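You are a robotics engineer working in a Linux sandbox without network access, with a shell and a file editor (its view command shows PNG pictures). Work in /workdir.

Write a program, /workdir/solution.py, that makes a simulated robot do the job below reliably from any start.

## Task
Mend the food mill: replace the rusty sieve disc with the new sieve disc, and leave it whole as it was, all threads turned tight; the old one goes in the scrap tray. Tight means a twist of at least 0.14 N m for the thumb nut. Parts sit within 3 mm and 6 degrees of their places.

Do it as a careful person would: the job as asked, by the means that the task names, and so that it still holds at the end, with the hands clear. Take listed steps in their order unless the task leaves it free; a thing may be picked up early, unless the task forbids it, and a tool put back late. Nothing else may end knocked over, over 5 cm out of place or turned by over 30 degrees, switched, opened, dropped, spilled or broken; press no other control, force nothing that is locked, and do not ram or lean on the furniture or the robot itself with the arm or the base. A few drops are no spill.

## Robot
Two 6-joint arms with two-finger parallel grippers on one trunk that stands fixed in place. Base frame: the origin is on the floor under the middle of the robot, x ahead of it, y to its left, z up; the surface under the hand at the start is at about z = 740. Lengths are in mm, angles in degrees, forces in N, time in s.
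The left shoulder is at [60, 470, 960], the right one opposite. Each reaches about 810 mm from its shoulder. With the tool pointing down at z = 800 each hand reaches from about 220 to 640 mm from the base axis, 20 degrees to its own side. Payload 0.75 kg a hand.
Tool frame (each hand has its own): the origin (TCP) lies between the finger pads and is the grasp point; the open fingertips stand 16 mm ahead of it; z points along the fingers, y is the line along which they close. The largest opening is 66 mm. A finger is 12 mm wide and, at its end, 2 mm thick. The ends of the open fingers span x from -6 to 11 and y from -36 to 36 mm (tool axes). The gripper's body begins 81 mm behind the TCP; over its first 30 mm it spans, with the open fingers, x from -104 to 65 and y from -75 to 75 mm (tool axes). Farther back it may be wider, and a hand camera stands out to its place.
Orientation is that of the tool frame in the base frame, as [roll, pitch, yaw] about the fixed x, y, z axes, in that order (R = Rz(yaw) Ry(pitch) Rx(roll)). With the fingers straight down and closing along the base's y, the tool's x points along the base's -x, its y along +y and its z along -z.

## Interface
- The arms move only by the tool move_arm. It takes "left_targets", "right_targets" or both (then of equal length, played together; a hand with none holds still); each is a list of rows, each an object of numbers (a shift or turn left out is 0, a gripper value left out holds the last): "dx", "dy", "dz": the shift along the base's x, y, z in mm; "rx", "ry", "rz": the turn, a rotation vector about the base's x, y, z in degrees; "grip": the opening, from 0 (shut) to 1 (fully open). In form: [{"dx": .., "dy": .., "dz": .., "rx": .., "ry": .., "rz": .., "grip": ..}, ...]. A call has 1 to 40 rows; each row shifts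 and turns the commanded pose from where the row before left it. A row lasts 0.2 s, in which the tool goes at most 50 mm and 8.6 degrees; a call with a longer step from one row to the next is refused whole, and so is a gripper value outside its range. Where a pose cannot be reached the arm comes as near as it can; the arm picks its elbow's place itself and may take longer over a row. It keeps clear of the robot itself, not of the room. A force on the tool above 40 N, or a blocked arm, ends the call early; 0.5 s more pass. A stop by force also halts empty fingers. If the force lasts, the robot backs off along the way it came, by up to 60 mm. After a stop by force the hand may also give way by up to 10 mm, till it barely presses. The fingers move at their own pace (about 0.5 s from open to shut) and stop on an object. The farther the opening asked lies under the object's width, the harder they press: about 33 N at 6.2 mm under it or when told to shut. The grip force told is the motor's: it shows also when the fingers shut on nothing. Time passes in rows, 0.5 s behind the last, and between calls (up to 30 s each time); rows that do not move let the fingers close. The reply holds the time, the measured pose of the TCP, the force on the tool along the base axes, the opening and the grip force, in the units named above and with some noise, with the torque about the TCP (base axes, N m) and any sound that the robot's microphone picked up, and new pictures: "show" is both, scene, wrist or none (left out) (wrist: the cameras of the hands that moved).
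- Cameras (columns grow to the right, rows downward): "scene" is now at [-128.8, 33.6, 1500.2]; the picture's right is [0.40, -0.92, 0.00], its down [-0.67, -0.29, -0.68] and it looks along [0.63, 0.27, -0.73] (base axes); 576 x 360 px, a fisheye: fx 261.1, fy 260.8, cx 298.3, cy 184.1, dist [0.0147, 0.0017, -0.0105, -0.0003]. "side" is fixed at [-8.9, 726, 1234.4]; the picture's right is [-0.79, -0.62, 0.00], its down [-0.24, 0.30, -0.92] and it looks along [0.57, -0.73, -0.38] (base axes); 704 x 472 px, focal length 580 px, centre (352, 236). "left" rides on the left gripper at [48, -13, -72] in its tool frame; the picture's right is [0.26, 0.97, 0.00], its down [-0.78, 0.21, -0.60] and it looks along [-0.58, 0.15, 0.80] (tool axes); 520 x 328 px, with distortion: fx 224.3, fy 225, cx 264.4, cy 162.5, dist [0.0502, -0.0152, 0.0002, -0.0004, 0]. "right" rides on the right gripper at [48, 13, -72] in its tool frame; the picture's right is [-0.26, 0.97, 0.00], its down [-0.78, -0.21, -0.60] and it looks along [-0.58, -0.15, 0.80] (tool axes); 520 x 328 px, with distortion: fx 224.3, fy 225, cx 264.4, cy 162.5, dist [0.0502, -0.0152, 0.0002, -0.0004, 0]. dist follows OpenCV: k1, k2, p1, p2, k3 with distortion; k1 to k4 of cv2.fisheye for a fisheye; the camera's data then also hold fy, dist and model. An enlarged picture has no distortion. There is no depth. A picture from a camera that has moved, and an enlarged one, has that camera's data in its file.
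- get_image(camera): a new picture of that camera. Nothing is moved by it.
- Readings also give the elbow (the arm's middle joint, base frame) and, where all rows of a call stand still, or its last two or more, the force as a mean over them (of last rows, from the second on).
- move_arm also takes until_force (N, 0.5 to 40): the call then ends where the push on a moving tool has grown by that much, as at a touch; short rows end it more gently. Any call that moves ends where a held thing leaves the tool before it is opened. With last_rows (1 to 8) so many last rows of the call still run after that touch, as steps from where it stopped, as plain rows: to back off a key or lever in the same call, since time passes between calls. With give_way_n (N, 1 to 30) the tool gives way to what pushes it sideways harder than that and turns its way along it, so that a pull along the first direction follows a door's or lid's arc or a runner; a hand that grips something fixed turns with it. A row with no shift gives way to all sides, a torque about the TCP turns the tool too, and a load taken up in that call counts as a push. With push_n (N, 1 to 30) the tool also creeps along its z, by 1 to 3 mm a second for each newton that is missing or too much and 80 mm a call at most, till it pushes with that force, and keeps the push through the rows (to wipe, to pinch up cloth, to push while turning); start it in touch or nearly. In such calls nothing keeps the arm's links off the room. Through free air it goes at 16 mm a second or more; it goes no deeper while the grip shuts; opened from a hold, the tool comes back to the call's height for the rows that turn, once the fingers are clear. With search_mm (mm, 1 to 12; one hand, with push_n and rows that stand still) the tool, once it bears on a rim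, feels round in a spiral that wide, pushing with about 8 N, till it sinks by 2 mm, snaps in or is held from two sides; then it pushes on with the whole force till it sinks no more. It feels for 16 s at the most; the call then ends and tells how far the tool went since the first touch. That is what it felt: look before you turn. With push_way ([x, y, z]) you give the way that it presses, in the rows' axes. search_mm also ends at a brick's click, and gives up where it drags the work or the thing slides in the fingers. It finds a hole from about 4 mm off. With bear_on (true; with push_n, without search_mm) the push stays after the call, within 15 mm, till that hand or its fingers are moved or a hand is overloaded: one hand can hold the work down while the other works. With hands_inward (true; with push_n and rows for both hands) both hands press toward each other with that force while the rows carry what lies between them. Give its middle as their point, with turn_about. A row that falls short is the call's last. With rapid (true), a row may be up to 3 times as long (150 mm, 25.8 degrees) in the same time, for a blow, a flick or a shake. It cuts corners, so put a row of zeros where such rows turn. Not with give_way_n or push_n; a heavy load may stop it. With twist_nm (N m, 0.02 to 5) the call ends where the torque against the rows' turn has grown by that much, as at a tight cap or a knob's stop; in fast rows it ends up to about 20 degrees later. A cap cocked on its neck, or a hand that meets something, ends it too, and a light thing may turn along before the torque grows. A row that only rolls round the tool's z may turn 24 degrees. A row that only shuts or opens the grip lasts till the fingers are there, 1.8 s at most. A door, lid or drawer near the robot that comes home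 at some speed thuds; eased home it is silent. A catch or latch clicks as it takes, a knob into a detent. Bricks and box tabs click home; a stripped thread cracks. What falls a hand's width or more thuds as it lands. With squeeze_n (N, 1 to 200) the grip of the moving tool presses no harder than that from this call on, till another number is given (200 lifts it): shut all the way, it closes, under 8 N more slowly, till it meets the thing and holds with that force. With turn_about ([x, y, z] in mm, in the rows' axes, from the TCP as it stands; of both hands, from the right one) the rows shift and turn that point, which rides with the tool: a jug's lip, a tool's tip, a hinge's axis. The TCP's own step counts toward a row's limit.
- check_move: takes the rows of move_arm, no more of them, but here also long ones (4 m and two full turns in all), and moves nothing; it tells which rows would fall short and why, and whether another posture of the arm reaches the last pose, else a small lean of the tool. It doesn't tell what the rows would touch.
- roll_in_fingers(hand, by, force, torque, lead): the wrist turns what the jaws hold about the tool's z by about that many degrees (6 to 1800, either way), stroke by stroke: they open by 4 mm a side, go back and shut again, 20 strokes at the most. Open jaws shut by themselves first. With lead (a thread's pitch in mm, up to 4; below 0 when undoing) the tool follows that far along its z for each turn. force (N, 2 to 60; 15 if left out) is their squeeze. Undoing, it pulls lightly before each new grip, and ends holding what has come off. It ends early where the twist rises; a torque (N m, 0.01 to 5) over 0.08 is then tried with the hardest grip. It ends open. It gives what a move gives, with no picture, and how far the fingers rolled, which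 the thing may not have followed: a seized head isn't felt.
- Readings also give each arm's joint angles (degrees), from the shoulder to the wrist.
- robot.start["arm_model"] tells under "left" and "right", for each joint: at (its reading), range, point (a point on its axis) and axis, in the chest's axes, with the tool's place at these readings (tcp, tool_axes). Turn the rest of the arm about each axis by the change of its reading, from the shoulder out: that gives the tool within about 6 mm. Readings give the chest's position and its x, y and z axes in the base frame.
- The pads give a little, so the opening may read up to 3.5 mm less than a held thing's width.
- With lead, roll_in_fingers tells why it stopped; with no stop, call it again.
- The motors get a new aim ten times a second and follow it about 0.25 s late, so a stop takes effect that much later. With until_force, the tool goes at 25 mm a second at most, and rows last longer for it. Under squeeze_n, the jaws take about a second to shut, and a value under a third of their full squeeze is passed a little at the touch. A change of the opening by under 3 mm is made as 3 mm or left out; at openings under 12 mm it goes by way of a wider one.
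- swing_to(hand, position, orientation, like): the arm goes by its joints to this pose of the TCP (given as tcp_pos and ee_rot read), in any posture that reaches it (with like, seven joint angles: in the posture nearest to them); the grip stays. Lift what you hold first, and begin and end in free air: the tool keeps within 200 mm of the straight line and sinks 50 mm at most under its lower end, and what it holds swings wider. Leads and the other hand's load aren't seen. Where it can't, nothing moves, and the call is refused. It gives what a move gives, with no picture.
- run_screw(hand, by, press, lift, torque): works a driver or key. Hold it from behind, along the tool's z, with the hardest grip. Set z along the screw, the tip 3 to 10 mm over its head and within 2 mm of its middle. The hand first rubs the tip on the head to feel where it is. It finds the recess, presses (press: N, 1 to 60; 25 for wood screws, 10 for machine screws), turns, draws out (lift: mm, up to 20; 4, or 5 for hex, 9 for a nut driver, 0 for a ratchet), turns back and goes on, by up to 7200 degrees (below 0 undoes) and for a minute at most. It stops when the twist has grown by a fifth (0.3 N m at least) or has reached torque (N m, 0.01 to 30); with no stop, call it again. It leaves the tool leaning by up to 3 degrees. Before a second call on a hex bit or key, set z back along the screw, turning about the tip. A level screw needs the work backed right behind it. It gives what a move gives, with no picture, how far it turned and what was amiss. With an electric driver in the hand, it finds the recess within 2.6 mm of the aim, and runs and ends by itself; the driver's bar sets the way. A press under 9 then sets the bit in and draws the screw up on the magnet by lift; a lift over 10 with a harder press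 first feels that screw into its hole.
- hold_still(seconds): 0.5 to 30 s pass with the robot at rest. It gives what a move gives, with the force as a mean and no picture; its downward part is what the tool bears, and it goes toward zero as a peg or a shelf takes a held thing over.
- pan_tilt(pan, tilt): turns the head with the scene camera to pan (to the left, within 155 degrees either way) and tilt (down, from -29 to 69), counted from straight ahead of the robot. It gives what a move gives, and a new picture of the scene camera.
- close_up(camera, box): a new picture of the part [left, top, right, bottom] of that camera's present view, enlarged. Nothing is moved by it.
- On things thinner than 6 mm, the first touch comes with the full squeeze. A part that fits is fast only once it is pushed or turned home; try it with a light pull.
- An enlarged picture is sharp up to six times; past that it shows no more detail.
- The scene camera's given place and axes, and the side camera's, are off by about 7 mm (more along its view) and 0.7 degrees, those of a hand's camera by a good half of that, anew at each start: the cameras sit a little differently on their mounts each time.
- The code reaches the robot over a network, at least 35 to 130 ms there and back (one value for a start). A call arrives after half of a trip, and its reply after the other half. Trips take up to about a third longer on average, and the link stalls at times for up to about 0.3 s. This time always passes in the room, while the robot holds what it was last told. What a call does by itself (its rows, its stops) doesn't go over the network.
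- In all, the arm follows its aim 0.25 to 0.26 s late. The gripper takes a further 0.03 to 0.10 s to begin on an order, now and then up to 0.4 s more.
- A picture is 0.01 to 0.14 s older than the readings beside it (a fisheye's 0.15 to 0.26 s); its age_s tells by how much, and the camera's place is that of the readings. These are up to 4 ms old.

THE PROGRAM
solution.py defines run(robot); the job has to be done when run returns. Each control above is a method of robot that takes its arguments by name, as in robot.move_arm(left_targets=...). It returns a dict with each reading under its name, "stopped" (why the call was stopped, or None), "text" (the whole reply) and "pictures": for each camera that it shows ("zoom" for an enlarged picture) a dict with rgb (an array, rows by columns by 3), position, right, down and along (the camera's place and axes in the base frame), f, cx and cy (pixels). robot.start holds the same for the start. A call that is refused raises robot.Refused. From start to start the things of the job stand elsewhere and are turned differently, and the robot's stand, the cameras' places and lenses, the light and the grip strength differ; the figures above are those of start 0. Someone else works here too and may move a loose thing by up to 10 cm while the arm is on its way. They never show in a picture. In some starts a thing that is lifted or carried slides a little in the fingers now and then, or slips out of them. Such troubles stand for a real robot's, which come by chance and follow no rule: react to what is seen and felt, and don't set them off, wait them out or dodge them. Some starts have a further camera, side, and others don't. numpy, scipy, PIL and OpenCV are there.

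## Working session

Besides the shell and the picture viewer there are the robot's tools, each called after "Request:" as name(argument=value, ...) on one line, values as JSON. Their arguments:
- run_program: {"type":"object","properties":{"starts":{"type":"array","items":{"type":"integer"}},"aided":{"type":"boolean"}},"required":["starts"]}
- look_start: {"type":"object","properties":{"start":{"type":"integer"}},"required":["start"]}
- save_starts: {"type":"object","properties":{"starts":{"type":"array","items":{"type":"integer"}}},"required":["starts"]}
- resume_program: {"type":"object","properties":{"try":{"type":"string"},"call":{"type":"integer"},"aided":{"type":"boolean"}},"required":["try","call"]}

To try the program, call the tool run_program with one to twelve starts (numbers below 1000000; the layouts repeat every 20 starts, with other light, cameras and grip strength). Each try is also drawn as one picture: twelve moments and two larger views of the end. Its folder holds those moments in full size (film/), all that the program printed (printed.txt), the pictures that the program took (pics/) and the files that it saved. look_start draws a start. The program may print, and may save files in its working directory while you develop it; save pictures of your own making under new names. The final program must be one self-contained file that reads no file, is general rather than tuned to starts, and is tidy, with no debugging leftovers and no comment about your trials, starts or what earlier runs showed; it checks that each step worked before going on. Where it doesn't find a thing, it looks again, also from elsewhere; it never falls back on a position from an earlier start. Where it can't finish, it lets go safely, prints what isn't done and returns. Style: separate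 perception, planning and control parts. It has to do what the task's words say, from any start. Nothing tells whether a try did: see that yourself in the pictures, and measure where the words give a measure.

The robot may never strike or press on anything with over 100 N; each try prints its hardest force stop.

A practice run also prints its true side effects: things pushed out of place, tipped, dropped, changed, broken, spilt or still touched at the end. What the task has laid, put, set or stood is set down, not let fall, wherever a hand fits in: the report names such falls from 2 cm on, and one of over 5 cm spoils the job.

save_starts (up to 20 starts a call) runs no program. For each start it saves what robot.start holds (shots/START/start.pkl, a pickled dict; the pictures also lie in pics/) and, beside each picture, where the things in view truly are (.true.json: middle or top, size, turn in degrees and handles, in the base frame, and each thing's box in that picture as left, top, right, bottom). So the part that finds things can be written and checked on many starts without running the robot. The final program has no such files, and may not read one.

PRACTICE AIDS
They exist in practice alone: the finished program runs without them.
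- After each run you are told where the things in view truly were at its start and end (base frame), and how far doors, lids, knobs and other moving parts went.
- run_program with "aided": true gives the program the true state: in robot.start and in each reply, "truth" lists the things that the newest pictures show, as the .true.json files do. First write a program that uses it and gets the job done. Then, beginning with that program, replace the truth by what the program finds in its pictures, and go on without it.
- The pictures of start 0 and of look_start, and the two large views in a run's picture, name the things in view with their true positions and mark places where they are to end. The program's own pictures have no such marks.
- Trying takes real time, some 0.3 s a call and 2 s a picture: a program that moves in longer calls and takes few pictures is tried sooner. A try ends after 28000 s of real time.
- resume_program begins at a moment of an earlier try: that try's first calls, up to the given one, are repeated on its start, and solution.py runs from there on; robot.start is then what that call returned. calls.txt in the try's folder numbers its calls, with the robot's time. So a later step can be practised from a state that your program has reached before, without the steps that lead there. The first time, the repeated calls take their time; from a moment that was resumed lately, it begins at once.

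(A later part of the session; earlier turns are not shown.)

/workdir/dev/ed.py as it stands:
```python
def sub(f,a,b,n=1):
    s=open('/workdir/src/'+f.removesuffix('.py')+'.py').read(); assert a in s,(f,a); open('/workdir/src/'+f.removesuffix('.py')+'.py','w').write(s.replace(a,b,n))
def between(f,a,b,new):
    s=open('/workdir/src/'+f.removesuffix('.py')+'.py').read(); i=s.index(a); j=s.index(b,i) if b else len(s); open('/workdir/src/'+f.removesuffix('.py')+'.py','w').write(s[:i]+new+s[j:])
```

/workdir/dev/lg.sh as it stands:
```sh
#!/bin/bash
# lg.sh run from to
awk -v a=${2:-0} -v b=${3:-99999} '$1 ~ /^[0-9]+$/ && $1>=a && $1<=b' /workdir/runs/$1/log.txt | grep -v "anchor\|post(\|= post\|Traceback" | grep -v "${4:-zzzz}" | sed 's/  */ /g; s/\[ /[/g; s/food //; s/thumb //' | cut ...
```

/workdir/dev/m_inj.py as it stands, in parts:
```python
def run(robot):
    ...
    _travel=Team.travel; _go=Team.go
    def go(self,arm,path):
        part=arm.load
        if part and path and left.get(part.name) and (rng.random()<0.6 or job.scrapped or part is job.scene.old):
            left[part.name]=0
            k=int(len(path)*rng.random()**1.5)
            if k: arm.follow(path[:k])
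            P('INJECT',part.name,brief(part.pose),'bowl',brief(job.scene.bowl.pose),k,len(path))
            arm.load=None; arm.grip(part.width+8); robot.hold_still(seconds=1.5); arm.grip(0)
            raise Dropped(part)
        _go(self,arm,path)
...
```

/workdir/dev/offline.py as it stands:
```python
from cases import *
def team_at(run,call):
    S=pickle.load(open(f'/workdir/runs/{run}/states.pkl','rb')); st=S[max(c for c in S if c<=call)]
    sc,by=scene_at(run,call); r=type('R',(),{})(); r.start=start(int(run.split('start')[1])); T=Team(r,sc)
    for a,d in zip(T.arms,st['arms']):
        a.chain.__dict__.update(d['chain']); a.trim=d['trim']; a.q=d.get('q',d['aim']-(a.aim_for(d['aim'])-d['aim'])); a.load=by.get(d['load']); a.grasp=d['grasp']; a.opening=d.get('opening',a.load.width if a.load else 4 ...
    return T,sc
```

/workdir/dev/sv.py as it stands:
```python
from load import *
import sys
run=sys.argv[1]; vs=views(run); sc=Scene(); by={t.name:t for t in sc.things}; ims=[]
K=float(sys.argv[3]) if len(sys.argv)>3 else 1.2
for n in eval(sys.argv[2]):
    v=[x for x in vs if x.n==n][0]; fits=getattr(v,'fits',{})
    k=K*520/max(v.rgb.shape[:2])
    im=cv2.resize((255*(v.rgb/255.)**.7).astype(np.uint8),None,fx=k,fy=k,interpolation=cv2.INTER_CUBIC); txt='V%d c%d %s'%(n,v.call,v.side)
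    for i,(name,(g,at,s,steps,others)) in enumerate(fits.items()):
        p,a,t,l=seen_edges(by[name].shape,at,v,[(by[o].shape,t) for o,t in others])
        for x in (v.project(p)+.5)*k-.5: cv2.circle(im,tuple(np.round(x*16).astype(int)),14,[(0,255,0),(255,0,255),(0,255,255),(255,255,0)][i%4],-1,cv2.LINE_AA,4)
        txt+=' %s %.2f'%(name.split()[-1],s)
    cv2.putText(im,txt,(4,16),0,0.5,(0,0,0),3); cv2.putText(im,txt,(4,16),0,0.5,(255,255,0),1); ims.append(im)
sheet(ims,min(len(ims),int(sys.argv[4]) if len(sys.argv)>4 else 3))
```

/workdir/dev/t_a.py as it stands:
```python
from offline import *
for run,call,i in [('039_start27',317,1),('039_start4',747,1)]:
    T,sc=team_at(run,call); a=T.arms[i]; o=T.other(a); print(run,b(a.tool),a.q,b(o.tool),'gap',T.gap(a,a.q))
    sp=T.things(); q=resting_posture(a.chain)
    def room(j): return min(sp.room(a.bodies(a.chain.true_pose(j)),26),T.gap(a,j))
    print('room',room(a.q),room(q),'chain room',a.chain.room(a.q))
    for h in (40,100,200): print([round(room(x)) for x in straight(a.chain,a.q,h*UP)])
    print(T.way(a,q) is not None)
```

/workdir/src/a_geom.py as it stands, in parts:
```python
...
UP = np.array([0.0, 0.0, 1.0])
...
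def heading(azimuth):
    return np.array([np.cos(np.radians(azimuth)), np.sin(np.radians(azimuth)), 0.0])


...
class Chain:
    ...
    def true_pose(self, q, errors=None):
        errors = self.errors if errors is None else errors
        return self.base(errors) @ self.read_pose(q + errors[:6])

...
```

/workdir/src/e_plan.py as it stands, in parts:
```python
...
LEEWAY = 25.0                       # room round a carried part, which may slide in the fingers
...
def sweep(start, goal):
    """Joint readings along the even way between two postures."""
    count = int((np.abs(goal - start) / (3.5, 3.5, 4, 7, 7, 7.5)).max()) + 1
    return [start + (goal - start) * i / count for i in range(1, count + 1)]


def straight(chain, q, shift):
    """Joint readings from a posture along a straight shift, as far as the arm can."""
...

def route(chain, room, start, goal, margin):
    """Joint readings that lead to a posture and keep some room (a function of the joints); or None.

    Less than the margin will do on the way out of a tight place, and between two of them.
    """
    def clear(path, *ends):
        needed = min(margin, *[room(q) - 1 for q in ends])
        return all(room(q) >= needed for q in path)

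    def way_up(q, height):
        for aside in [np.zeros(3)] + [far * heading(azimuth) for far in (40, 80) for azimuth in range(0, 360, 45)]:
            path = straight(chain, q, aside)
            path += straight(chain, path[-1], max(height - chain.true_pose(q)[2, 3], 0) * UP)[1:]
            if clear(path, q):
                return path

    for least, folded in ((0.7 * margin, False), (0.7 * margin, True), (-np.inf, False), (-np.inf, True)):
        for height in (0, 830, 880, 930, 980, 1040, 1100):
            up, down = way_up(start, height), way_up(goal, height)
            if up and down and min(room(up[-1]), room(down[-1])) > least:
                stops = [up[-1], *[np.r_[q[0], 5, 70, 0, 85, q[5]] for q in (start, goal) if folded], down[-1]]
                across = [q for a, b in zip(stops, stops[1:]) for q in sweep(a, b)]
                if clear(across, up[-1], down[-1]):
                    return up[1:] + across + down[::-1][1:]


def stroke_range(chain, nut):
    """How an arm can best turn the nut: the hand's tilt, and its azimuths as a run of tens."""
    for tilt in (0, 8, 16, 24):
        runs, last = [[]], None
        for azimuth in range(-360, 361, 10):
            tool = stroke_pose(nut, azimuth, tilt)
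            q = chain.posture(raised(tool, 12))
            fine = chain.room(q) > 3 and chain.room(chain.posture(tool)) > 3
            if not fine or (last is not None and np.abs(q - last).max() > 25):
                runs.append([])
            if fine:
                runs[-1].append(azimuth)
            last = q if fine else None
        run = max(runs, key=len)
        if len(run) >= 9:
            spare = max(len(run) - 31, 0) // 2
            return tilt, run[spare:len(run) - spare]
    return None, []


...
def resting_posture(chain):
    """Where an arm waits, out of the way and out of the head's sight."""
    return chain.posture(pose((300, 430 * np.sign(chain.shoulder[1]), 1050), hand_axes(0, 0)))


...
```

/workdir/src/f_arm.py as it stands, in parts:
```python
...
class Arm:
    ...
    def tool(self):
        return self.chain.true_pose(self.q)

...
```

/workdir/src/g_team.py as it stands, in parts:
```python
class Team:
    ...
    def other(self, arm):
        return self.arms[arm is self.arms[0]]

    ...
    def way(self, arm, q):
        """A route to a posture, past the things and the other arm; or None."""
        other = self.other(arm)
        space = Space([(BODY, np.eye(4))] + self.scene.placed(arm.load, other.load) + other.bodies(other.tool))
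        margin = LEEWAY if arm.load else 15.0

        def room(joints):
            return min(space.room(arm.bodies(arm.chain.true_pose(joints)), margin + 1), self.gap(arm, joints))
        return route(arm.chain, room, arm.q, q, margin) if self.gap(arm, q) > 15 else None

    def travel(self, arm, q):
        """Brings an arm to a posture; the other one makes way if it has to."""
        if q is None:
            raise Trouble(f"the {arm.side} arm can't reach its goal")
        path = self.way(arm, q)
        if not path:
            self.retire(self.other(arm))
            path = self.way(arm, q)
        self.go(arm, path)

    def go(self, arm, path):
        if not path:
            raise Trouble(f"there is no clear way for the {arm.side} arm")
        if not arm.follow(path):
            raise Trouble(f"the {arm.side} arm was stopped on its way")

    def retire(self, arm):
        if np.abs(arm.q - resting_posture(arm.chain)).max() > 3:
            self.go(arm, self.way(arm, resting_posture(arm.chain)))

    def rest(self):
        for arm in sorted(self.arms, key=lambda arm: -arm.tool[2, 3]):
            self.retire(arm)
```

```bash
cd /workdir/dev; cat > e1.py <<'EOF'
from ed import *
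between('e_plan','def route(chain, room, start, goal, margin):','def stroke_range','''def route(chain, room, start, goal, margin):
    """Joint readings that lead to a posture and keep some room (a function of the joints); or None.

    Less than the margin will do on the way out of a tight place, and if there is no other way.
    """
    def clear(path, needed):
        return all(room(q) >= needed for q in path)

    def way_up(q, height):
        for aside in [np.zeros(3)] + [far * heading(azimuth) for far in (40, 80) for azimuth in range(0, 360, 45)]:
            path = straight(chain, q, aside)
            path += straight(chain, path[-1], max(height - chain.true_pose(q)[2, 3], 0) * UP)[1:]
            if clear(path, min(12, room(q) - 2)):
                return path

    ways = {}
    for needed in (0.8 * margin, min(10, room(start) - 2, room(goal) - 2)):
        for folded, height in itertools.product((False, True), (0, 830, 880, 930, 980, 1040, 1100)):
            if height not in ways:
                ways[height] = way_up(start, height), way_up(goal, height)
            up, down = ways[height]
            if up and down:
                stops = [up[-1], *[np.r_[q[0], 5, 70, 0, 85, q[5]] for q in (start, goal) if folded], down[-1]]
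                across = [q for a, b in zip(stops, stops[1:]) for q in sweep(a, b)]
                if clear(across, needed):
                    return up[1:] + across + down[::-1][1:]


''')
sub('g_team','margin = LEEWAY if arm.load else 15.0','margin = LEEWAY if arm.load else 18.0')
sub('g_team','margin + 1)','margin)')
between('g_team','        path = self.way(arm, q)\n        if not path:\n            self.retire(self.other','    def go(self','''        path, other = self.way(arm, q), self.other(arm)
        if not path:
            if not self.way(other, resting_posture(other.chain)):
                self.retire(arm)
            self.retire(other)
            path = self.way(arm, q)
        self.go(arm, path)

''')
sub('g_team','key=lambda arm: -arm.tool[2, 3]):','key=lambda arm: not self.way(arm, resting_posture(arm.chain))):')
EOF
python e1.py; cat >> t_a.py <<'EOF'
    print(T.way(o,resting_posture(o.chain)) is not None)
EOF
python t_a.py | grep -v "^\["; W=150 ./lg.sh 039_start29 130 420 'settle|anchor|grip|refit' | cut -c1-150 | head -120
```

```text
039_start27 <298 42 808 y175 l154> [ 70.06  35.67  92.33 -38.31  45.61  87.69] <300 -430 1051 y-180 l180> gap 335.9508072295685
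room 22.769195176962874 26 chain room 29.334244055440365
True
True
039_start4 <178 -10 1002 y166 l141> [ 88.04  20.04  82.11 -36.5   67.75  85.53] <359 -39 939 y9 l180> gap 31.52910264077053
room 26 26 chain room 44.962882540339656
False
True
 130 grip(left, 0, 30) -> 28.80 F[-5.5 4.8 -0.1]
 131 press(left, 7.00) -> None F[4.5 -6.2 10.5]
 132 turn_to(-49.89) -> True az-50.1 F[3.8 -5.5 11.3] Tz-0.06
 133 turn_to(30) -> True az29.6 F[-2.3 2.2 4.5] Tz-0.06
 135 grip(left, 41.90) -> 41.60 F[-5.1 8.4 -0.9]
 136 turn_to(-130) -> True az-129.9 F[4.2 -5. 1.2] Tz-0.02
 137 refit(mill, [V39], arr) -> True s0.61 d[-0.09 -0.36 0. 0. 0. -0.06] <407.8 1.9 740.0 y-92.1 l0.0>
 137 refit(nut, [V39], arr) -> True s0.64 d[-0.04 0. 0.56 0. 0. 0. ] <407.8 1.9 887.6 y-92.1 l0.0>
 137 measure() -> 1.60 T: bowl [412, 55, 821] y-91.0 t0; crank [389, -14, 883] y-129.0 t4; nut [407, 9, 896] y-173.0 t0
 143 settle(left, <408.7 3.0 907.8 y50.0 l172.0>) -> 2.84 [-0.01 -1.42 1.56 -0.24 -0.23 0.19]
 144 grip(left, 0, 30) -> 28.20 F[2.6 -2.6 0.4]
 145 press(left, 7.00) -> None F[6.5 -7.2 9.4]
 146 turn_to(-50.06) -> True az-50.4 F[0.2 -2.4 5.9] Tz-0.07
 147 turn_to(30) -> True az29.5 F[0.3 -0.8 2.3] Tz-0.09
 149 grip(left, 41.90) -> 41.90 F[3.6 -6.1 1.1]
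 150 turn_to(-130) -> True az-129.9 F[-1.6 2.9 -1.2] Tz0.00
 151 refit(mill, [V40], arr) -> True s0.55 d[-1.11 -0.16 0. 0. 0. -0.38] <406.7 1.8 740.0 y-92.5 l0.0>
 151 refit(nut, [V40], arr) -> True s0.64 d[-0.04 -0. 0.08 0. 0. 0. ] <406.7 1.8 887.7 y-92.5 l0.0>
 151 measure() -> 1.67 T: bowl [411, 55, 821] y-92.0 t0; crank [388, -14, 883] y-129.0 t4; nut [406, 8, 896] y-14.0 t0
 153 settle(left, <407.5 2.8 907.9 y50.0 l172.0>) -> 0.87 [-0.14 0.41 -0.77 -0.07 0. 0. ]
 154 grip(left, 0, 30) -> 28.80 F[0.3 0. -0.4]
 156 press(left, 7.00) -> None F[4.8 -4.9 14.3]
 157 turn_to(-50.02) -> True az-50.3 F[2.5 -4.4 6. ] Tz0.01
 158 turn_to(30) -> True az29.6 F[5.4 -7.9 10.3] Tz-0.01
 160 grip(left, 41.90) -> 41.60 F[-0.9 1.6 -2.4]
 161 turn_to(-130) -> True az-130.2 F[-4.2 5.1 -2.6] Tz0.00
 162 refit(mill, [V41], arr) -> True s0.64 d[-0.44 -0.14 0. 0. 0. 3.43] <406.3 1.6 740.0 y-89.0 l0.0>
 162 refit(nut, [V41], arr) -> True s0.63 d[-0.08 0.03 0.91 0. 0. 0. ] <406.2 1.7 888.6 y-89.0 l0.0>
 162 measure() -> 2.58 T: bowl [411, 54, 821] y-92.0 t0; crank [388, -14, 883] y-129.0 t4; nut [406, 8, 897] y145.0 t0
 168 settle(left, <407.1 2.7 908.8 y50.0 l172.0>) -> 1.18 [0.15 0.15 -1.41 0.29 0.15 0.03]
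 169 grip(left, 0, 30) -> 28.80 F[-5.4 5.4 -0.2]
 171 press(left, 7.00) -> None F[-1.6 2.8 6.4]
 172 turn_to(-49.98) -> True az-50.2 F[-1. 0.1 6.8] Tz0.01
 173 turn_to(30) -> True az29.8 F[-2.3 4.2 5.8] Tz-0.07
 175 grip(left, 41.90) -> 41.90 F[3.9 -5.2 1.9]
 176 turn_to(-130) -> True az-129.6 F[0.2 -1.1 0.8] Tz0.00
 177 refit(mill, [V42], arr) -> True s0.61 d[-0.19 -0.09 0. 0. 0. 0.41] <406.1 1.6 740.0 y-88.6 l0.0>
 177 refit(nut, [V42], arr) -> True s0.66 d[-0.02 0.07 0.08 0. 0. 0. ] <406.0 1.6 888.7 y-88.6 l0.0>
 177 measure() -> 2.66 T: bowl [411, 54, 821] y-92.0 t0; crank [388, -14, 883] y-128.0 t4; nut [405, 8, 897] y-55.0 t0
 183 settle(left, <406.9 2.7 908.9 y50.0 l172.0>) -> 1.79 [-0.27 -0.2 2.15 0.22 0.15 -0.16]
 184 grip(left, 0, 30) -> 28.20 F[-3.6 4.1 0.6]
 185 press(left, 7.00) -> None F[0.8 -0.6 7. ]
 186 turn_to(-49.95) -> True az-50.2 F[2.4 -2.4 14.4] Tz-0.04
 187 turn_to(30) -> True az29.8 F[5.1 -7.8 13.3] Tz0.03
 189 grip(left, 41.90) -> 41.90 F[-4.3 6.3 -1.4]
 190 turn_to(-130) -> True az-129.7 F[1.8 -3.7 -0.2] Tz0.02
 191 refit(mill, [V43], arr) -> True s0.63 d[-0.49 -0.56 0. 0. 0. -0.21] <405.6 1.0 740.0 y-88.8 l0.0>
 191 refit(nut, [V43], arr) -> True s0.62 d[-0.02 0.12 0.22 0. 0. 0. ] <405.6 1.1 888.9 y-88.8 l0.0>
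 191 measure() -> 2.89 T: bowl [411, 54, 821] y-92.0 t0; crank [387, -14, 883] y-128.0 t4; nut [405, 8, 897] y105.0 t0
 197 settle(left, <406.5 2.2 909.1 y50.0 l172.0>) -> 0.55 [-0.02 -0.28 0.46 -0.02 0.04 -0.24]
 198 grip(left, 0, 30) -> 28.80 F[-4.5 5.3 -0.3]
 199 press(left, 7.00) -> None F[2.7 -3.3 9.5]
 200 turn_to(-49.88) -> True az-50.1 F[1.7 -3. 5.2] Tz0.00
 201 turn_to(30) -> True az29.5 F[2. -4.6 8.3] Tz-0.08
 203 grip(left, 41.90) -> 41.60 F[-0.9 1.8 -1.6]
 204 turn_to(-130) -> True az-129.8 F[1.5 -1.3 -0.6] Tz-0.01
 205 refit(mill, [V44], arr) -> True s0.62 d[-0.27 0.21 0. 0. 0. 0.06] <405.3 1.2 740.0 y-88.8 l0.0>
 205 refit(nut, [V44], arr) -> True s0.61 d[-0.02 0.08 0.19 0. 0. 0. ] <405.3 1.3 889.1 y-88.8 l0.0>
 205 measure() -> 3.08 T: bowl [411, 54, 821] y-92.0 t0; crank [388, -15, 883] y-128.0 t4; nut [405, 8, 898] y-97.0 t0
 211 settle(left, <406.2 2.4 909.3 y50.0 l172.0>) -> 2.39 [0.05 -0.35 2.86 0.18 0.1 -0.1 ]
 212 grip(left, 0, 30) -> 28.80 F[-2.1 2.8 -0.3]
 213 press(left, 7.00) -> None F[2. -4. 5.7]
 214 turn_to(-50.01) -> True az-50.1 F[-1.4 1.9 3.1] Tz-0.04
 215 turn_to(30) -> True az29.8 F[3.3 -5.9 9.2] Tz0.00
 217 grip(left, 41.90) -> 41.90 F[-5.1 7. -2.2]
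 218 turn_to(-130) -> True az-129.8 F[5.7 -6.9 1.4] Tz-0.02
 219 refit(mill, [V45], arr) -> True s0.57 d[-0.65 -0.17 0. 0. 0. -0.2 ] <404.6 1.0 740.0 y-89.0 l0.0>
 219 refit(nut, [V45], arr) -> True s0.62 d[-0.01 0.07 0.54 0. 0. 0. ] <404.6 1.1 889.6 y-89.0 l0.0>
 219 measure() -> 3.61 T: bowl [410, 54, 821] y-92.0 t0; crank [387, -15, 883] y-127.0 t4; nut [404, 8, 898] y64.0 t0
 222 settle(left, <405.5 2.2 909.8 y50.0 l172.0>) -> 0.91 [0.08 0.2 -1.09 0.01 -0.06 0.08]
 223 grip(left, 0, 30) -> 28.20 F[3.1 -4.2 -0.5]
 224 press(left, 7.00) -> None F[0. -1.5 6.1]
 225 turn_to(-50.04) -> True az-50.1 F[2. -1.6 5.2] Tz0.00
 226 turn_to(30) -> True az29.5 F[1.3 -3.3 7.5] Tz-0.02
 228 grip(left, 41.90) -> 42.20 F[-1. 2.8 -0.2]
 229 turn_to(-130) -> True az-129.9 F[6.1 -6.9 0.5] Tz-0.01
 230 refit(mill, [V46], arr) -> True s0.62 d[-0.02 0.16 0. 0. 0. -0.26] <404.6 1.2 740.0 y-89.2 l0.0>
 230 refit(nut, [V46], arr) -> True s0.65 d[0.01 0.06 0.63 0. 0. 0. ] <404.6 1.3 890.2 y-89.2 l0.0>
 230 measure() -> 4.24 T: bowl [410, 54, 821] y-92.0 t0; crank [387, -15, 883] y-126.0 t4; nut [404, 8, 899] y-135.0 t0
 236 settle(left, <405.5 2.3 910.4 y50.0 l172.0>) -> 3.04 [-0.69 0.78 -3.65 0.51 0.47 -0.01]
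 237 grip(left, 0, 30) -> 28.80 F[-6.7 6.7 0. ]
 238 press(left, 7.00) -> None F[3.7 -5.9 12.1]
 239 turn_to(-50.01) -> True az-50.1 F[-1.7 1.3 3. ] Tz-0.01
 240 turn_to(30) -> True az29.6 F[0.1 -0.3 7.5] Tz0.01
 242 grip(left, 41.90) -> 41.60 F[0.7 0.8 -0.7]
 243 turn_to(-130) -> True az-130.1 F[4.7 -5.6 2. ] Tz0.02
 244 refit(mill, [V47], arr) -> True s0.56 d[0.07 -0.44 0. 0. 0. 0.13] <404.7 0.8 740.0 y-89.1 l0.0>
 244 refit(nut, [V47], arr) -> True s0.63 d[-0.04 0.07 0.42 0. 0. 0. ] <404.7 0.8 890.7 y-89.1 l0.0>
 244 measure() -> 4.66 T: bowl [410, 54, 821] y-93.0 t0; crank [387, -16, 883] y-126.0 t4; nut [404, 7, 899] y23.0 t0
 247 settle(left, <405.6 1.9 910.9 y50.0 l172.0>) -> 0.99 [-0.26 0.42 -1.02 0.36 0.23 0.01]
 248 grip(left, 0, 30) -> 28.80 F[-5.2 5.8 0.2]
 249 press(left, 7.00) -> None F[6.3 -8.6 13.3]
 250 turn_to(-50.06) -> True az-50.2 F[0.7 -0.8 4. ] Tz0.06
 251 turn_to(30) -> True az29.8 F[3.2 -6. 14.7] Tz-0.01
 253 grip(left, 41.90) -> 41.90 F[3.8 -5.6 0.8]
 254 turn_to(-130) -> True az-129.7 F[4.6 -5.7 1.1] Tz0.02
 255 refit(mill, [V48], arr) -> True s0.62 d[-0.17 -0.31 0. 0. 0. -0.07] <404.5 0.4 740.0 y-89.2 l0.0>
 255 refit(nut, [V48], arr) -> True s0.63 d[-0.01 0.04 0.54 0. 0. 0. ] <404.5 0.5 891.2 y-89.2 l0.0>
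 255 measure() -> 5.20 T: bowl [410, 53, 821] y-93.0 t0; crank [387, -16, 883] y-126.0 t4; nut [404, 7, 900] y-177.0 t0
 261 settle(left, <405.4 1.6 911.4 y50.0 l172.0>) -> 2.82 [-0.44 1.18 -3.39 0.52 0.48 -0.35]
 262 grip(left, 0, 30) -> 28.20 F[-1.9 1.7 0.4]
 264 press(left, 7.00) -> None F[-1.2 0. 11.4]
 265 turn_to(-49.92) -> True az-50.2 F[1.9 -1.9 7.8] Tz-0.03
 266 turn_to(30) -> True az29.4 F[-3.2 3.9 7.8] Tz-0.02
 268 grip(left, 41.90) -> 42.20 F[0.4 -0.1 1.2]
 269 turn_to(-130) -> True az-130.0 F[1.8 -2.1 0.4] Tz0.00
 270 refit(mill, [V49], arr) -> True s0.62 d[-0.06 -0.86 0. 0. 0. -4.2 ] <404.5 -0.4 740.0 y-93.4 l0.0>
 270 refit(nut, [V49], arr) -> True s0.62 d[-0. 0.04 0.4 0. 0. 0. ] <404.5 -0.4 891.6 y-93.4 l0.0>
 270 measure() -> 5.61 T: bowl [410, 53, 821] y-93.0 t0; crank [387, -17, 883] y-126.0 t4; nut [404, 6, 900] y-17.0 t0
 276 settle(left, <405.4 0.7 911.8 y50.0 l172.0>) -> 2.66 [-0.34 -0.11 3.19 0.08 0.14 -0.17]
 277 grip(left, 0, 30) -> 28.50 F[2.8 -3.8 0.7]
 278 press(left, 7.00) -> None F[5.7 -4.8 14.6]
 279 turn_to(-49.90) -> True az-50.2 F[-4.6 6.2 6.3] Tz-0.03
 280 STOP move_arm stopped in row 9 (left hand): the held thing left the tool; the commanded pose is now the measured one
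 280 turn_to(30) -> False az-5.9 F[2.4 -6.4 2. ] Tz-0.01
 282 grip(left, 41.90) -> 41.60 F[0.6 -1.8 0.1]
 283 turn_to(-130) -> True az-129.2 F[4.1 -2. -1.2] Tz0.04
 284 refit(mill, [V50], arr) -> False s0.24 d[-1.09 -3.73 0. 0. 0. 0. ] <404.5 -0.4 740.0 y-93.4 l0.0>
 284 !! measure Lost [the mill is not where it was]
 284 !! unscrew Lost [the mill is not where it was]
```

```bash
cd /workdir/dev; W=170 ./lg.sh 039_start29 284 380 'settle|anchor|grip\(|refit|press' | cut -c1-170 | head -40; echo; W=170 ./lg.sh 039_start23 480 506 'anchor|grip\(' | cut -c1-150 | tail -32; python sv.py 039_start29 "[49,50,51]" 1.0 3
```

```text
grep: Unmatched ( or \(
grep: Unmatched ( or \(
```

View /tmp/m.png

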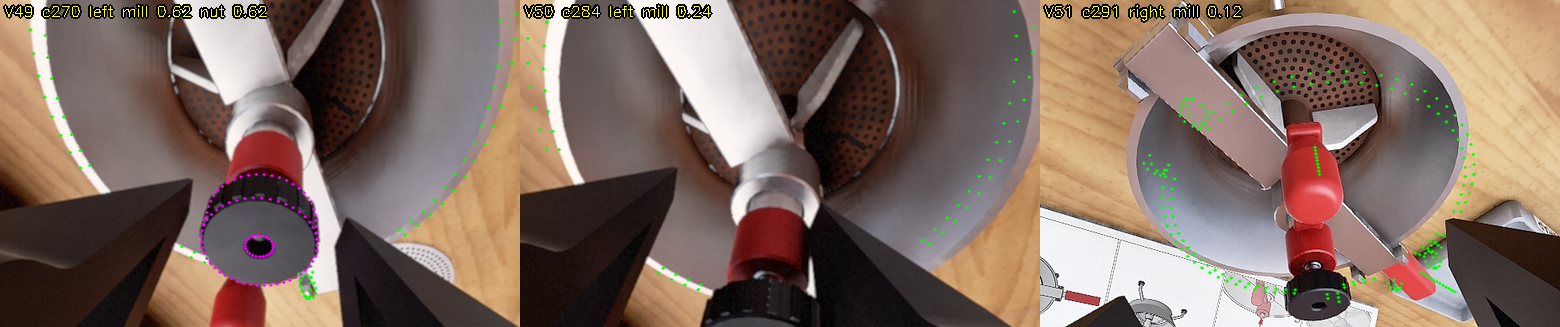

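```bash
cd /workdir/dev; W=170 ./lg.sh 039_start29 284 400 'settle|anchor|grip.left|refit|press|turn_to' | cut -c1-170 | head -34; echo; W=170 ./lg.sh 039_start23 480 506 'anchor|grip.right' | cut -c1-150 | tail -32
```

```text
 284 refit(mill, [V50], arr) -> False s0.24 d[-1.09 -3.73 0. 0. 0. 0. ] <404.5 -0.4 740.0 y-93.4 l0.0>
 284 !! measure Lost [the mill is not where it was]
 284 !! unscrew Lost [the mill is not where it was]
 284 !! remove Lost [the mill is not where it was]
 284 CHECKPOINT next: find the mill 429s
 284 SEATS {'rusty disc': [0.0, 0.0, 0.0, 0.0], 'paddle': [0.2, 0.0, 0.3, 0.0], 'bridge': [0.0, 0.0, 0.0, 0.0], 'crank': [0.1, 0.5, 2.2, -0.0], 'nut': [0.0, 5.6, 0.0, 0.0
 284 recover(mill)
 284 clear_hands()
 286 grip(left, 42.20) -> 42.20 F[4.7 -7.4 0.6]
 288 inspect(mill, [40,55,70])
 293 sightings(mill, [V51,V52], [<0.0 0.0 0.0 y0.0 l0.0>], [369.47 -35.41 705. ], [439.47 34.59 775. ]) -> [[<385.4 -21.2 740.0 y-105.2 l0.0>,0.74],[<385.7 -22.0 740.0 y-
 293 identify(mill, [V51,V52]) -> [<385.6 -21.6 740.0 y-105.1 l0.0>,0.65] 
 293 = inspect [V51,V52] 
 293 FOUND mill <385.6 -21.6 740.0 y-105.1 l0.0> mid [400.92 21.35 821.4 ] astray False in_mill False T: bowl [400, 29, 821] y-104.0 t0
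 293 CHECKPOINT next: take off the nut 442s
 293 SEATS {'rusty disc': [0.0, 0.0, 0.0, 0.0], 'paddle': [0.2, 0.0, 0.3, 0.0], 'bridge': [0.0, 0.0, 0.0, 0.0], 'crank': [0.1, 0.5, 2.2, -0.0], 'nut': [0.0, 5.6, 0.0, 0.0
 293 remove(nut)
 293 unscrew()
 293 approach(-100)
 296 refit(mill, [V53], arr) -> True s0.79 d[0.26 0.59 0. 0. 0. 0.09] <385.8 -21.0 740.0 y-105.0 l0.0>
 296 refit(nut, [V53], arr) -> True s0.63 d[-0.01 0.08 0.07 0. 0. 0. ] <385.8 -21.0 891.7 y-105.0 l0.0>
 296 measure(8) -> 5.68 T: bowl [400, 29, 821] y-104.0 t0; crank [364, -34, 883] y-137.0 t4; nut [385, -15, 900] y-100.0 t0
 297 grip(right, 41.90) -> 41.90 F[3. 4.3 1.6]
 299 settle(right, <385.8 -21.0 926.2 y80.0 l180.0>) -> 0.41 [0.4 0.09 0.59 0.03 -0.07 -0.05]
 300 settle(right, <385.8 -21.0 911.2 y80.0 l180.0>) -> 0.25 [-0.02 -0.06 0.49 -0.03 0.09 -0.07]
 301 refit(mill, [V54], arr) -> True s0.74 d[0.04 0.09 0. 0. 0. -0.04] <385.9 -21.0 740.0 y-105.1 l0.0>
 301 refit(nut, [V54], arr) -> True s0.63 d[-0.05 0.09 -0.38 0. 0. 0. ] <385.8 -20.9 891.3 y-105.1 l0.0>
 301 measure() -> 5.30 T: bowl [400, 29, 821] y-104.0 t0; crank [364, -34, 883] y-137.0 t4; nut [385, -15, 900] y-100.0 t0
 301 settle(right, <385.8 -20.9 910.8 y80.0 l180.0>) -> 0.19 [-0.02 0.04 0.11 -0.03 0.09 -0.07]
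 302 grip(right, 0, 30) -> 28.80 F[0.6 1.4 -0.3]
 305 press(right, 7.00) -> None F[3.3 4.9 15. ]
 306 turn_to(55.02) -> True az54.8 F[4.5 6.2 16.8] Tz-0.01
 307 turn_to(210) -> True az209.9 F[4.2 5.5 13. ] Tz-0.03
 309 grip(right, 41.90) -> 41.90 F[2.5 2.2 -0.2]

 496 feel_grip(right)
 497 refit(new disc, [V97], arr) -> True s0.65 d[-0.55 -0.49 -0.02 0.22 0.42 -0. ] <298.5 42.9 785.4 y115.5 l0.4>
 497 = feel_grip True 
 497 lift(right) -> None F[-1.4 -2.1 -2.3]
 497 = take right T: bowl [390, -99, 821] y-116.0 t0; disc [307, 43, 799] y42.0 t0; rusty [527, 194, 757] y-147.0 t0
 497 thread_on(right)
 498 feel_grip(right)
 499 refit(new disc, [V98], arr) -> True s0.62 d[0.11 -0.73 -0.04 -0.03 -0.29 0. ] <357.2 -136.7 927.4 y23.8 l0.4>
 499 = feel_grip True 
 500 settle(right, <356.1 -134.2 952.3 y124.1 l154.0>) -> 0.17 [0.08 -0.25 -0.32 0.05 0.12 -0.17]
 500 align(right, None, function, 154.80)
 501 refit(mill, [V99], arr) -> False s0.00 d[0. 0. 0. 0. 0. 0.] <357.4 -137.4 740.0 y-116.3 l0.0>
 501 !! align Lost [the mill is not where it was]
 501 !! thread_on Lost [the mill is not where it was]
 501 !! install Lost [the mill is not where it was]
 501 CHECKPOINT next: find the mill 576s
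 501 SEATS {}
 501 recover(mill)
 501 clear_hands()
 501 inspect(mill, [40,55,70])
 506 sightings(mill, [V100,V101], [<0.0 0.0 0.0 y0.0 l0.0>], [322.42 -172.41 705. ], [392.42 -102.41 775. ]) -> [[<358.4 -138.7 740.0 y-115.9 l0.0>,0.
 506 identify(mill, [V100,V101]) -> [<358.2 -138.9 740.0 y-115.9 l0.0>,0.71] 
 506 = inspect [V100,V101] 
 506 FOUND mill <358.2 -138.9 740.0 y-115.9 l0.0> mid [381.38 -99.58 821.4 ] astray False in_mill False T: bowl [390, -99, 821] y-116.0 t0
 506 CHECKPOINT next: put on the new disc 586s
 506 SEATS {}
 506 install(new disc)
 506 uncover(new disc)
 506 = uncover False 
 506 take(new disc, function)
 506 = take right T: bowl [390, -99, 821] y-116.0 t0; disc [305, -430, 1040] y8.0 t26; rusty [527, 194, 757] y-147.0 t0
 506 thread_on(right)
```

```bash
cd /workdir; ls; wc -l src/*.py; cat src/j_nut.py
```

```text
__pycache__
dev
env.sh
pics
runs
shots
solution.py
src
src_bak_038
start0
tab.py
   246 src/a_geom.py
   248 src/b_shape.py
   222 src/c_view.py
   462 src/d_fit.py
   277 src/e_plan.py
   219 src/f_arm.py
    63 src/g_team.py
   165 src/h_eyes.py
   146 src/i_hand.py
   130 src/j_nut.py
   216 src/k_job.py
    13 src/l_run.py
  2407 total


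class NutDriver:
    """Turns the thumb nut stroke by stroke, bearing down on it so that the mill stays put."""

    PITCH = 1.0
    PRESS = 7.0                         # N; more where the nut is tight
    TIGHT = 0.28                        # N m

    def __init__(self, team, eyes, scene):
        self.team, self.eyes, self.scene, self.nut = team, eyes, scene, scene.nut
        self.arm = self.tilt = self.azimuths = None
        self.tight = False

    def plan(self):
        """Chooses the arm, and the sweep of its strokes."""
        top = raised(self.scene.seat(self.nut), self.nut.rest)
        options = [(*stroke_range(arm.chain, top), arm) for arm in self.team.nearest_first(top[:3, 3])]
        options = [option for option in options if option[1]]
        if not options:
            raise Trouble("no arm can turn the thumb nut")
        self.tilt, self.azimuths, self.arm = max(options, key=lambda option: len(option[1]) // 4 - option[0])

    def tool_at(self, azimuth):
        return stroke_pose(self.nut.pose, azimuth, self.tilt)

    @property
    def azimuth(self):
        middle = np.mean(self.azimuths)
        return middle + wrap(azimuth_of(-self.arm.tool[:3, 0]) - middle)

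    def measure(self, shift=4):
        """Sees from the hand where the mill is; gives the nut's height over its seat."""
        scene, nut = self.scene, self.nut
        view = self.eyes.look(self.arm, scene.bowl.outline, 0)
        self.scene.follow_mill([view], shift)
        nut.pose = raised(scene.seat(nut), scene.off_seat(nut)[1])
        if not scene.refit(nut, [view], np.diag([0.4, 0.4, shift, 0, 0, 0])[:3], least=0.25):
            raise Lost(nut)
        return scene.off_seat(nut)[1]

    def approach(self, azimuth):
        """Brings the open fingers round the nut."""
        arm = self.arm
        arm.focus = np.zeros(3)
        self.team.travel(arm, posture_over(arm.chain, self.tool_at(azimuth), 35))
        self.measure(8)
        arm.grip(self.nut.width + 12)
        arm.slide(raised(self.tool_at(azimuth), 15), 10, across=1.0, height=3, angle=1.0)
        arm.slide(self.tool_at(azimuth), 8, across=1.0, height=2, angle=1.0)

    def grasp(self, azimuth, firm):
        """Centres the fingers on the nut, shuts them and bears down."""
        arm = self.arm
        arm.settle(self.tool_at(azimuth), across=0.5, height=1.2, angle=0.6)
        if abs(arm.grip(0, 30) - self.nut.width + 1) > 2.5:
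            raise Lost(self.nut)
        arm.press(self.PRESS + 5 * firm)

    def turn_to(self, azimuth, step=23.0, **options):
        """Turns the hand, as it stands, about the spindle; False if the robot stopped it."""
        arm, path = self.arm, [self.arm.q]
        way, hub = azimuth - self.azimuth, pose(carry(arm.tool, (0, 0, PAD[2])))
        for by in np.linspace(0, way, int(abs(way) / step) + 2)[1:]:
            path.append(arm.chain.true_joints(hub @ upright(0, 0, 0, by) @ inverse(hub) @ arm.tool, path[-1])
                        if self.tilt else arm.q - by * np.eye(6)[5])
            if path[-1] is None:
                raise Trouble("the arm can't follow the thumb nut round")
        return arm.follow(path[1:], free=False, **options)

    def stroke(self, end, **options):
        """Turns the nut briskly; False if the robot stopped it."""
        return self.turn_to((self.azimuth + end) / 2, **options) and self.turn_to(end, **options)

    def let_go(self):
        self.arm.relax()
        self.arm.grip(self.nut.width + 12)

    def leave(self):
        self.arm.follow(straight(self.arm.chain, self.arm.q, 35 * UP))

    def unscrew(self):
        """Undoes the nut until it rises no more."""
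        self.plan()
        self.tight = False
        start, end = self.azimuths[0], self.azimuths[-1]
        rise = self.PITCH * (end - start) / 360
        self.approach(start)
        heights = [self.measure()]
        while len(heights) < 3 or heights[-1] < 0.7 * self.nut.rest or heights[-1] - heights[-3] > 1.2 * rise:
            if len(heights) * rise > 2.5 * self.nut.rest:
                raise Trouble("the thumb nut doesn't come loose")
            firm = heights[-1] < 1.2 and heights[-1] - heights[0] < 0.5
            self.grasp(start, firm)
            if not firm or self.turn_to(start + 40, 4):
                self.stroke(end)
            self.let_go()
            self.turn_to(start)
            heights.append(self.measure())
        self.leave()

    def creep(self, end):
        """Turns the nut on by little steps, while the fingers stay in place on it; True once it is tight."""
        arm, lowest, twists = self.arm, self.arm.tool[2, 3] - 4, [0.0]
        while self.azimuth > end and arm.tool[2, 3] > lowest and len(twists) < 60:
            if not self.turn_to(self.azimuth - (2 if twists[-1] > self.TIGHT else 4 if twists[-1] > 0.1 else 12), 6):
                break
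            twists.append(arm.torque[2])
            if min(twists[-2:]) > self.TIGHT:
                return True
        return False

    def screw_on(self):
        """Runs the nut down its thread and turns it tight."""
        self.plan()
        start, end = self.azimuths[-1], self.azimuths[0]
        drop = self.PITCH * (start - end) / 360
        self.approach(start)
        checked = tight = False
        for _ in range(int(2.5 * self.nut.rest / drop)):
            careful = self.measure() < drop + 0.8 or checked
            self.grasp(start, careful)
            tight = careful and self.creep(end)
            checked = not careful and not self.stroke(end, twist_nm=0.2)
            self.let_go()
            if tight:
                break
            self.turn_to(start)
        self.tight = tight and self.measure() < 1.5
        self.leave()
```

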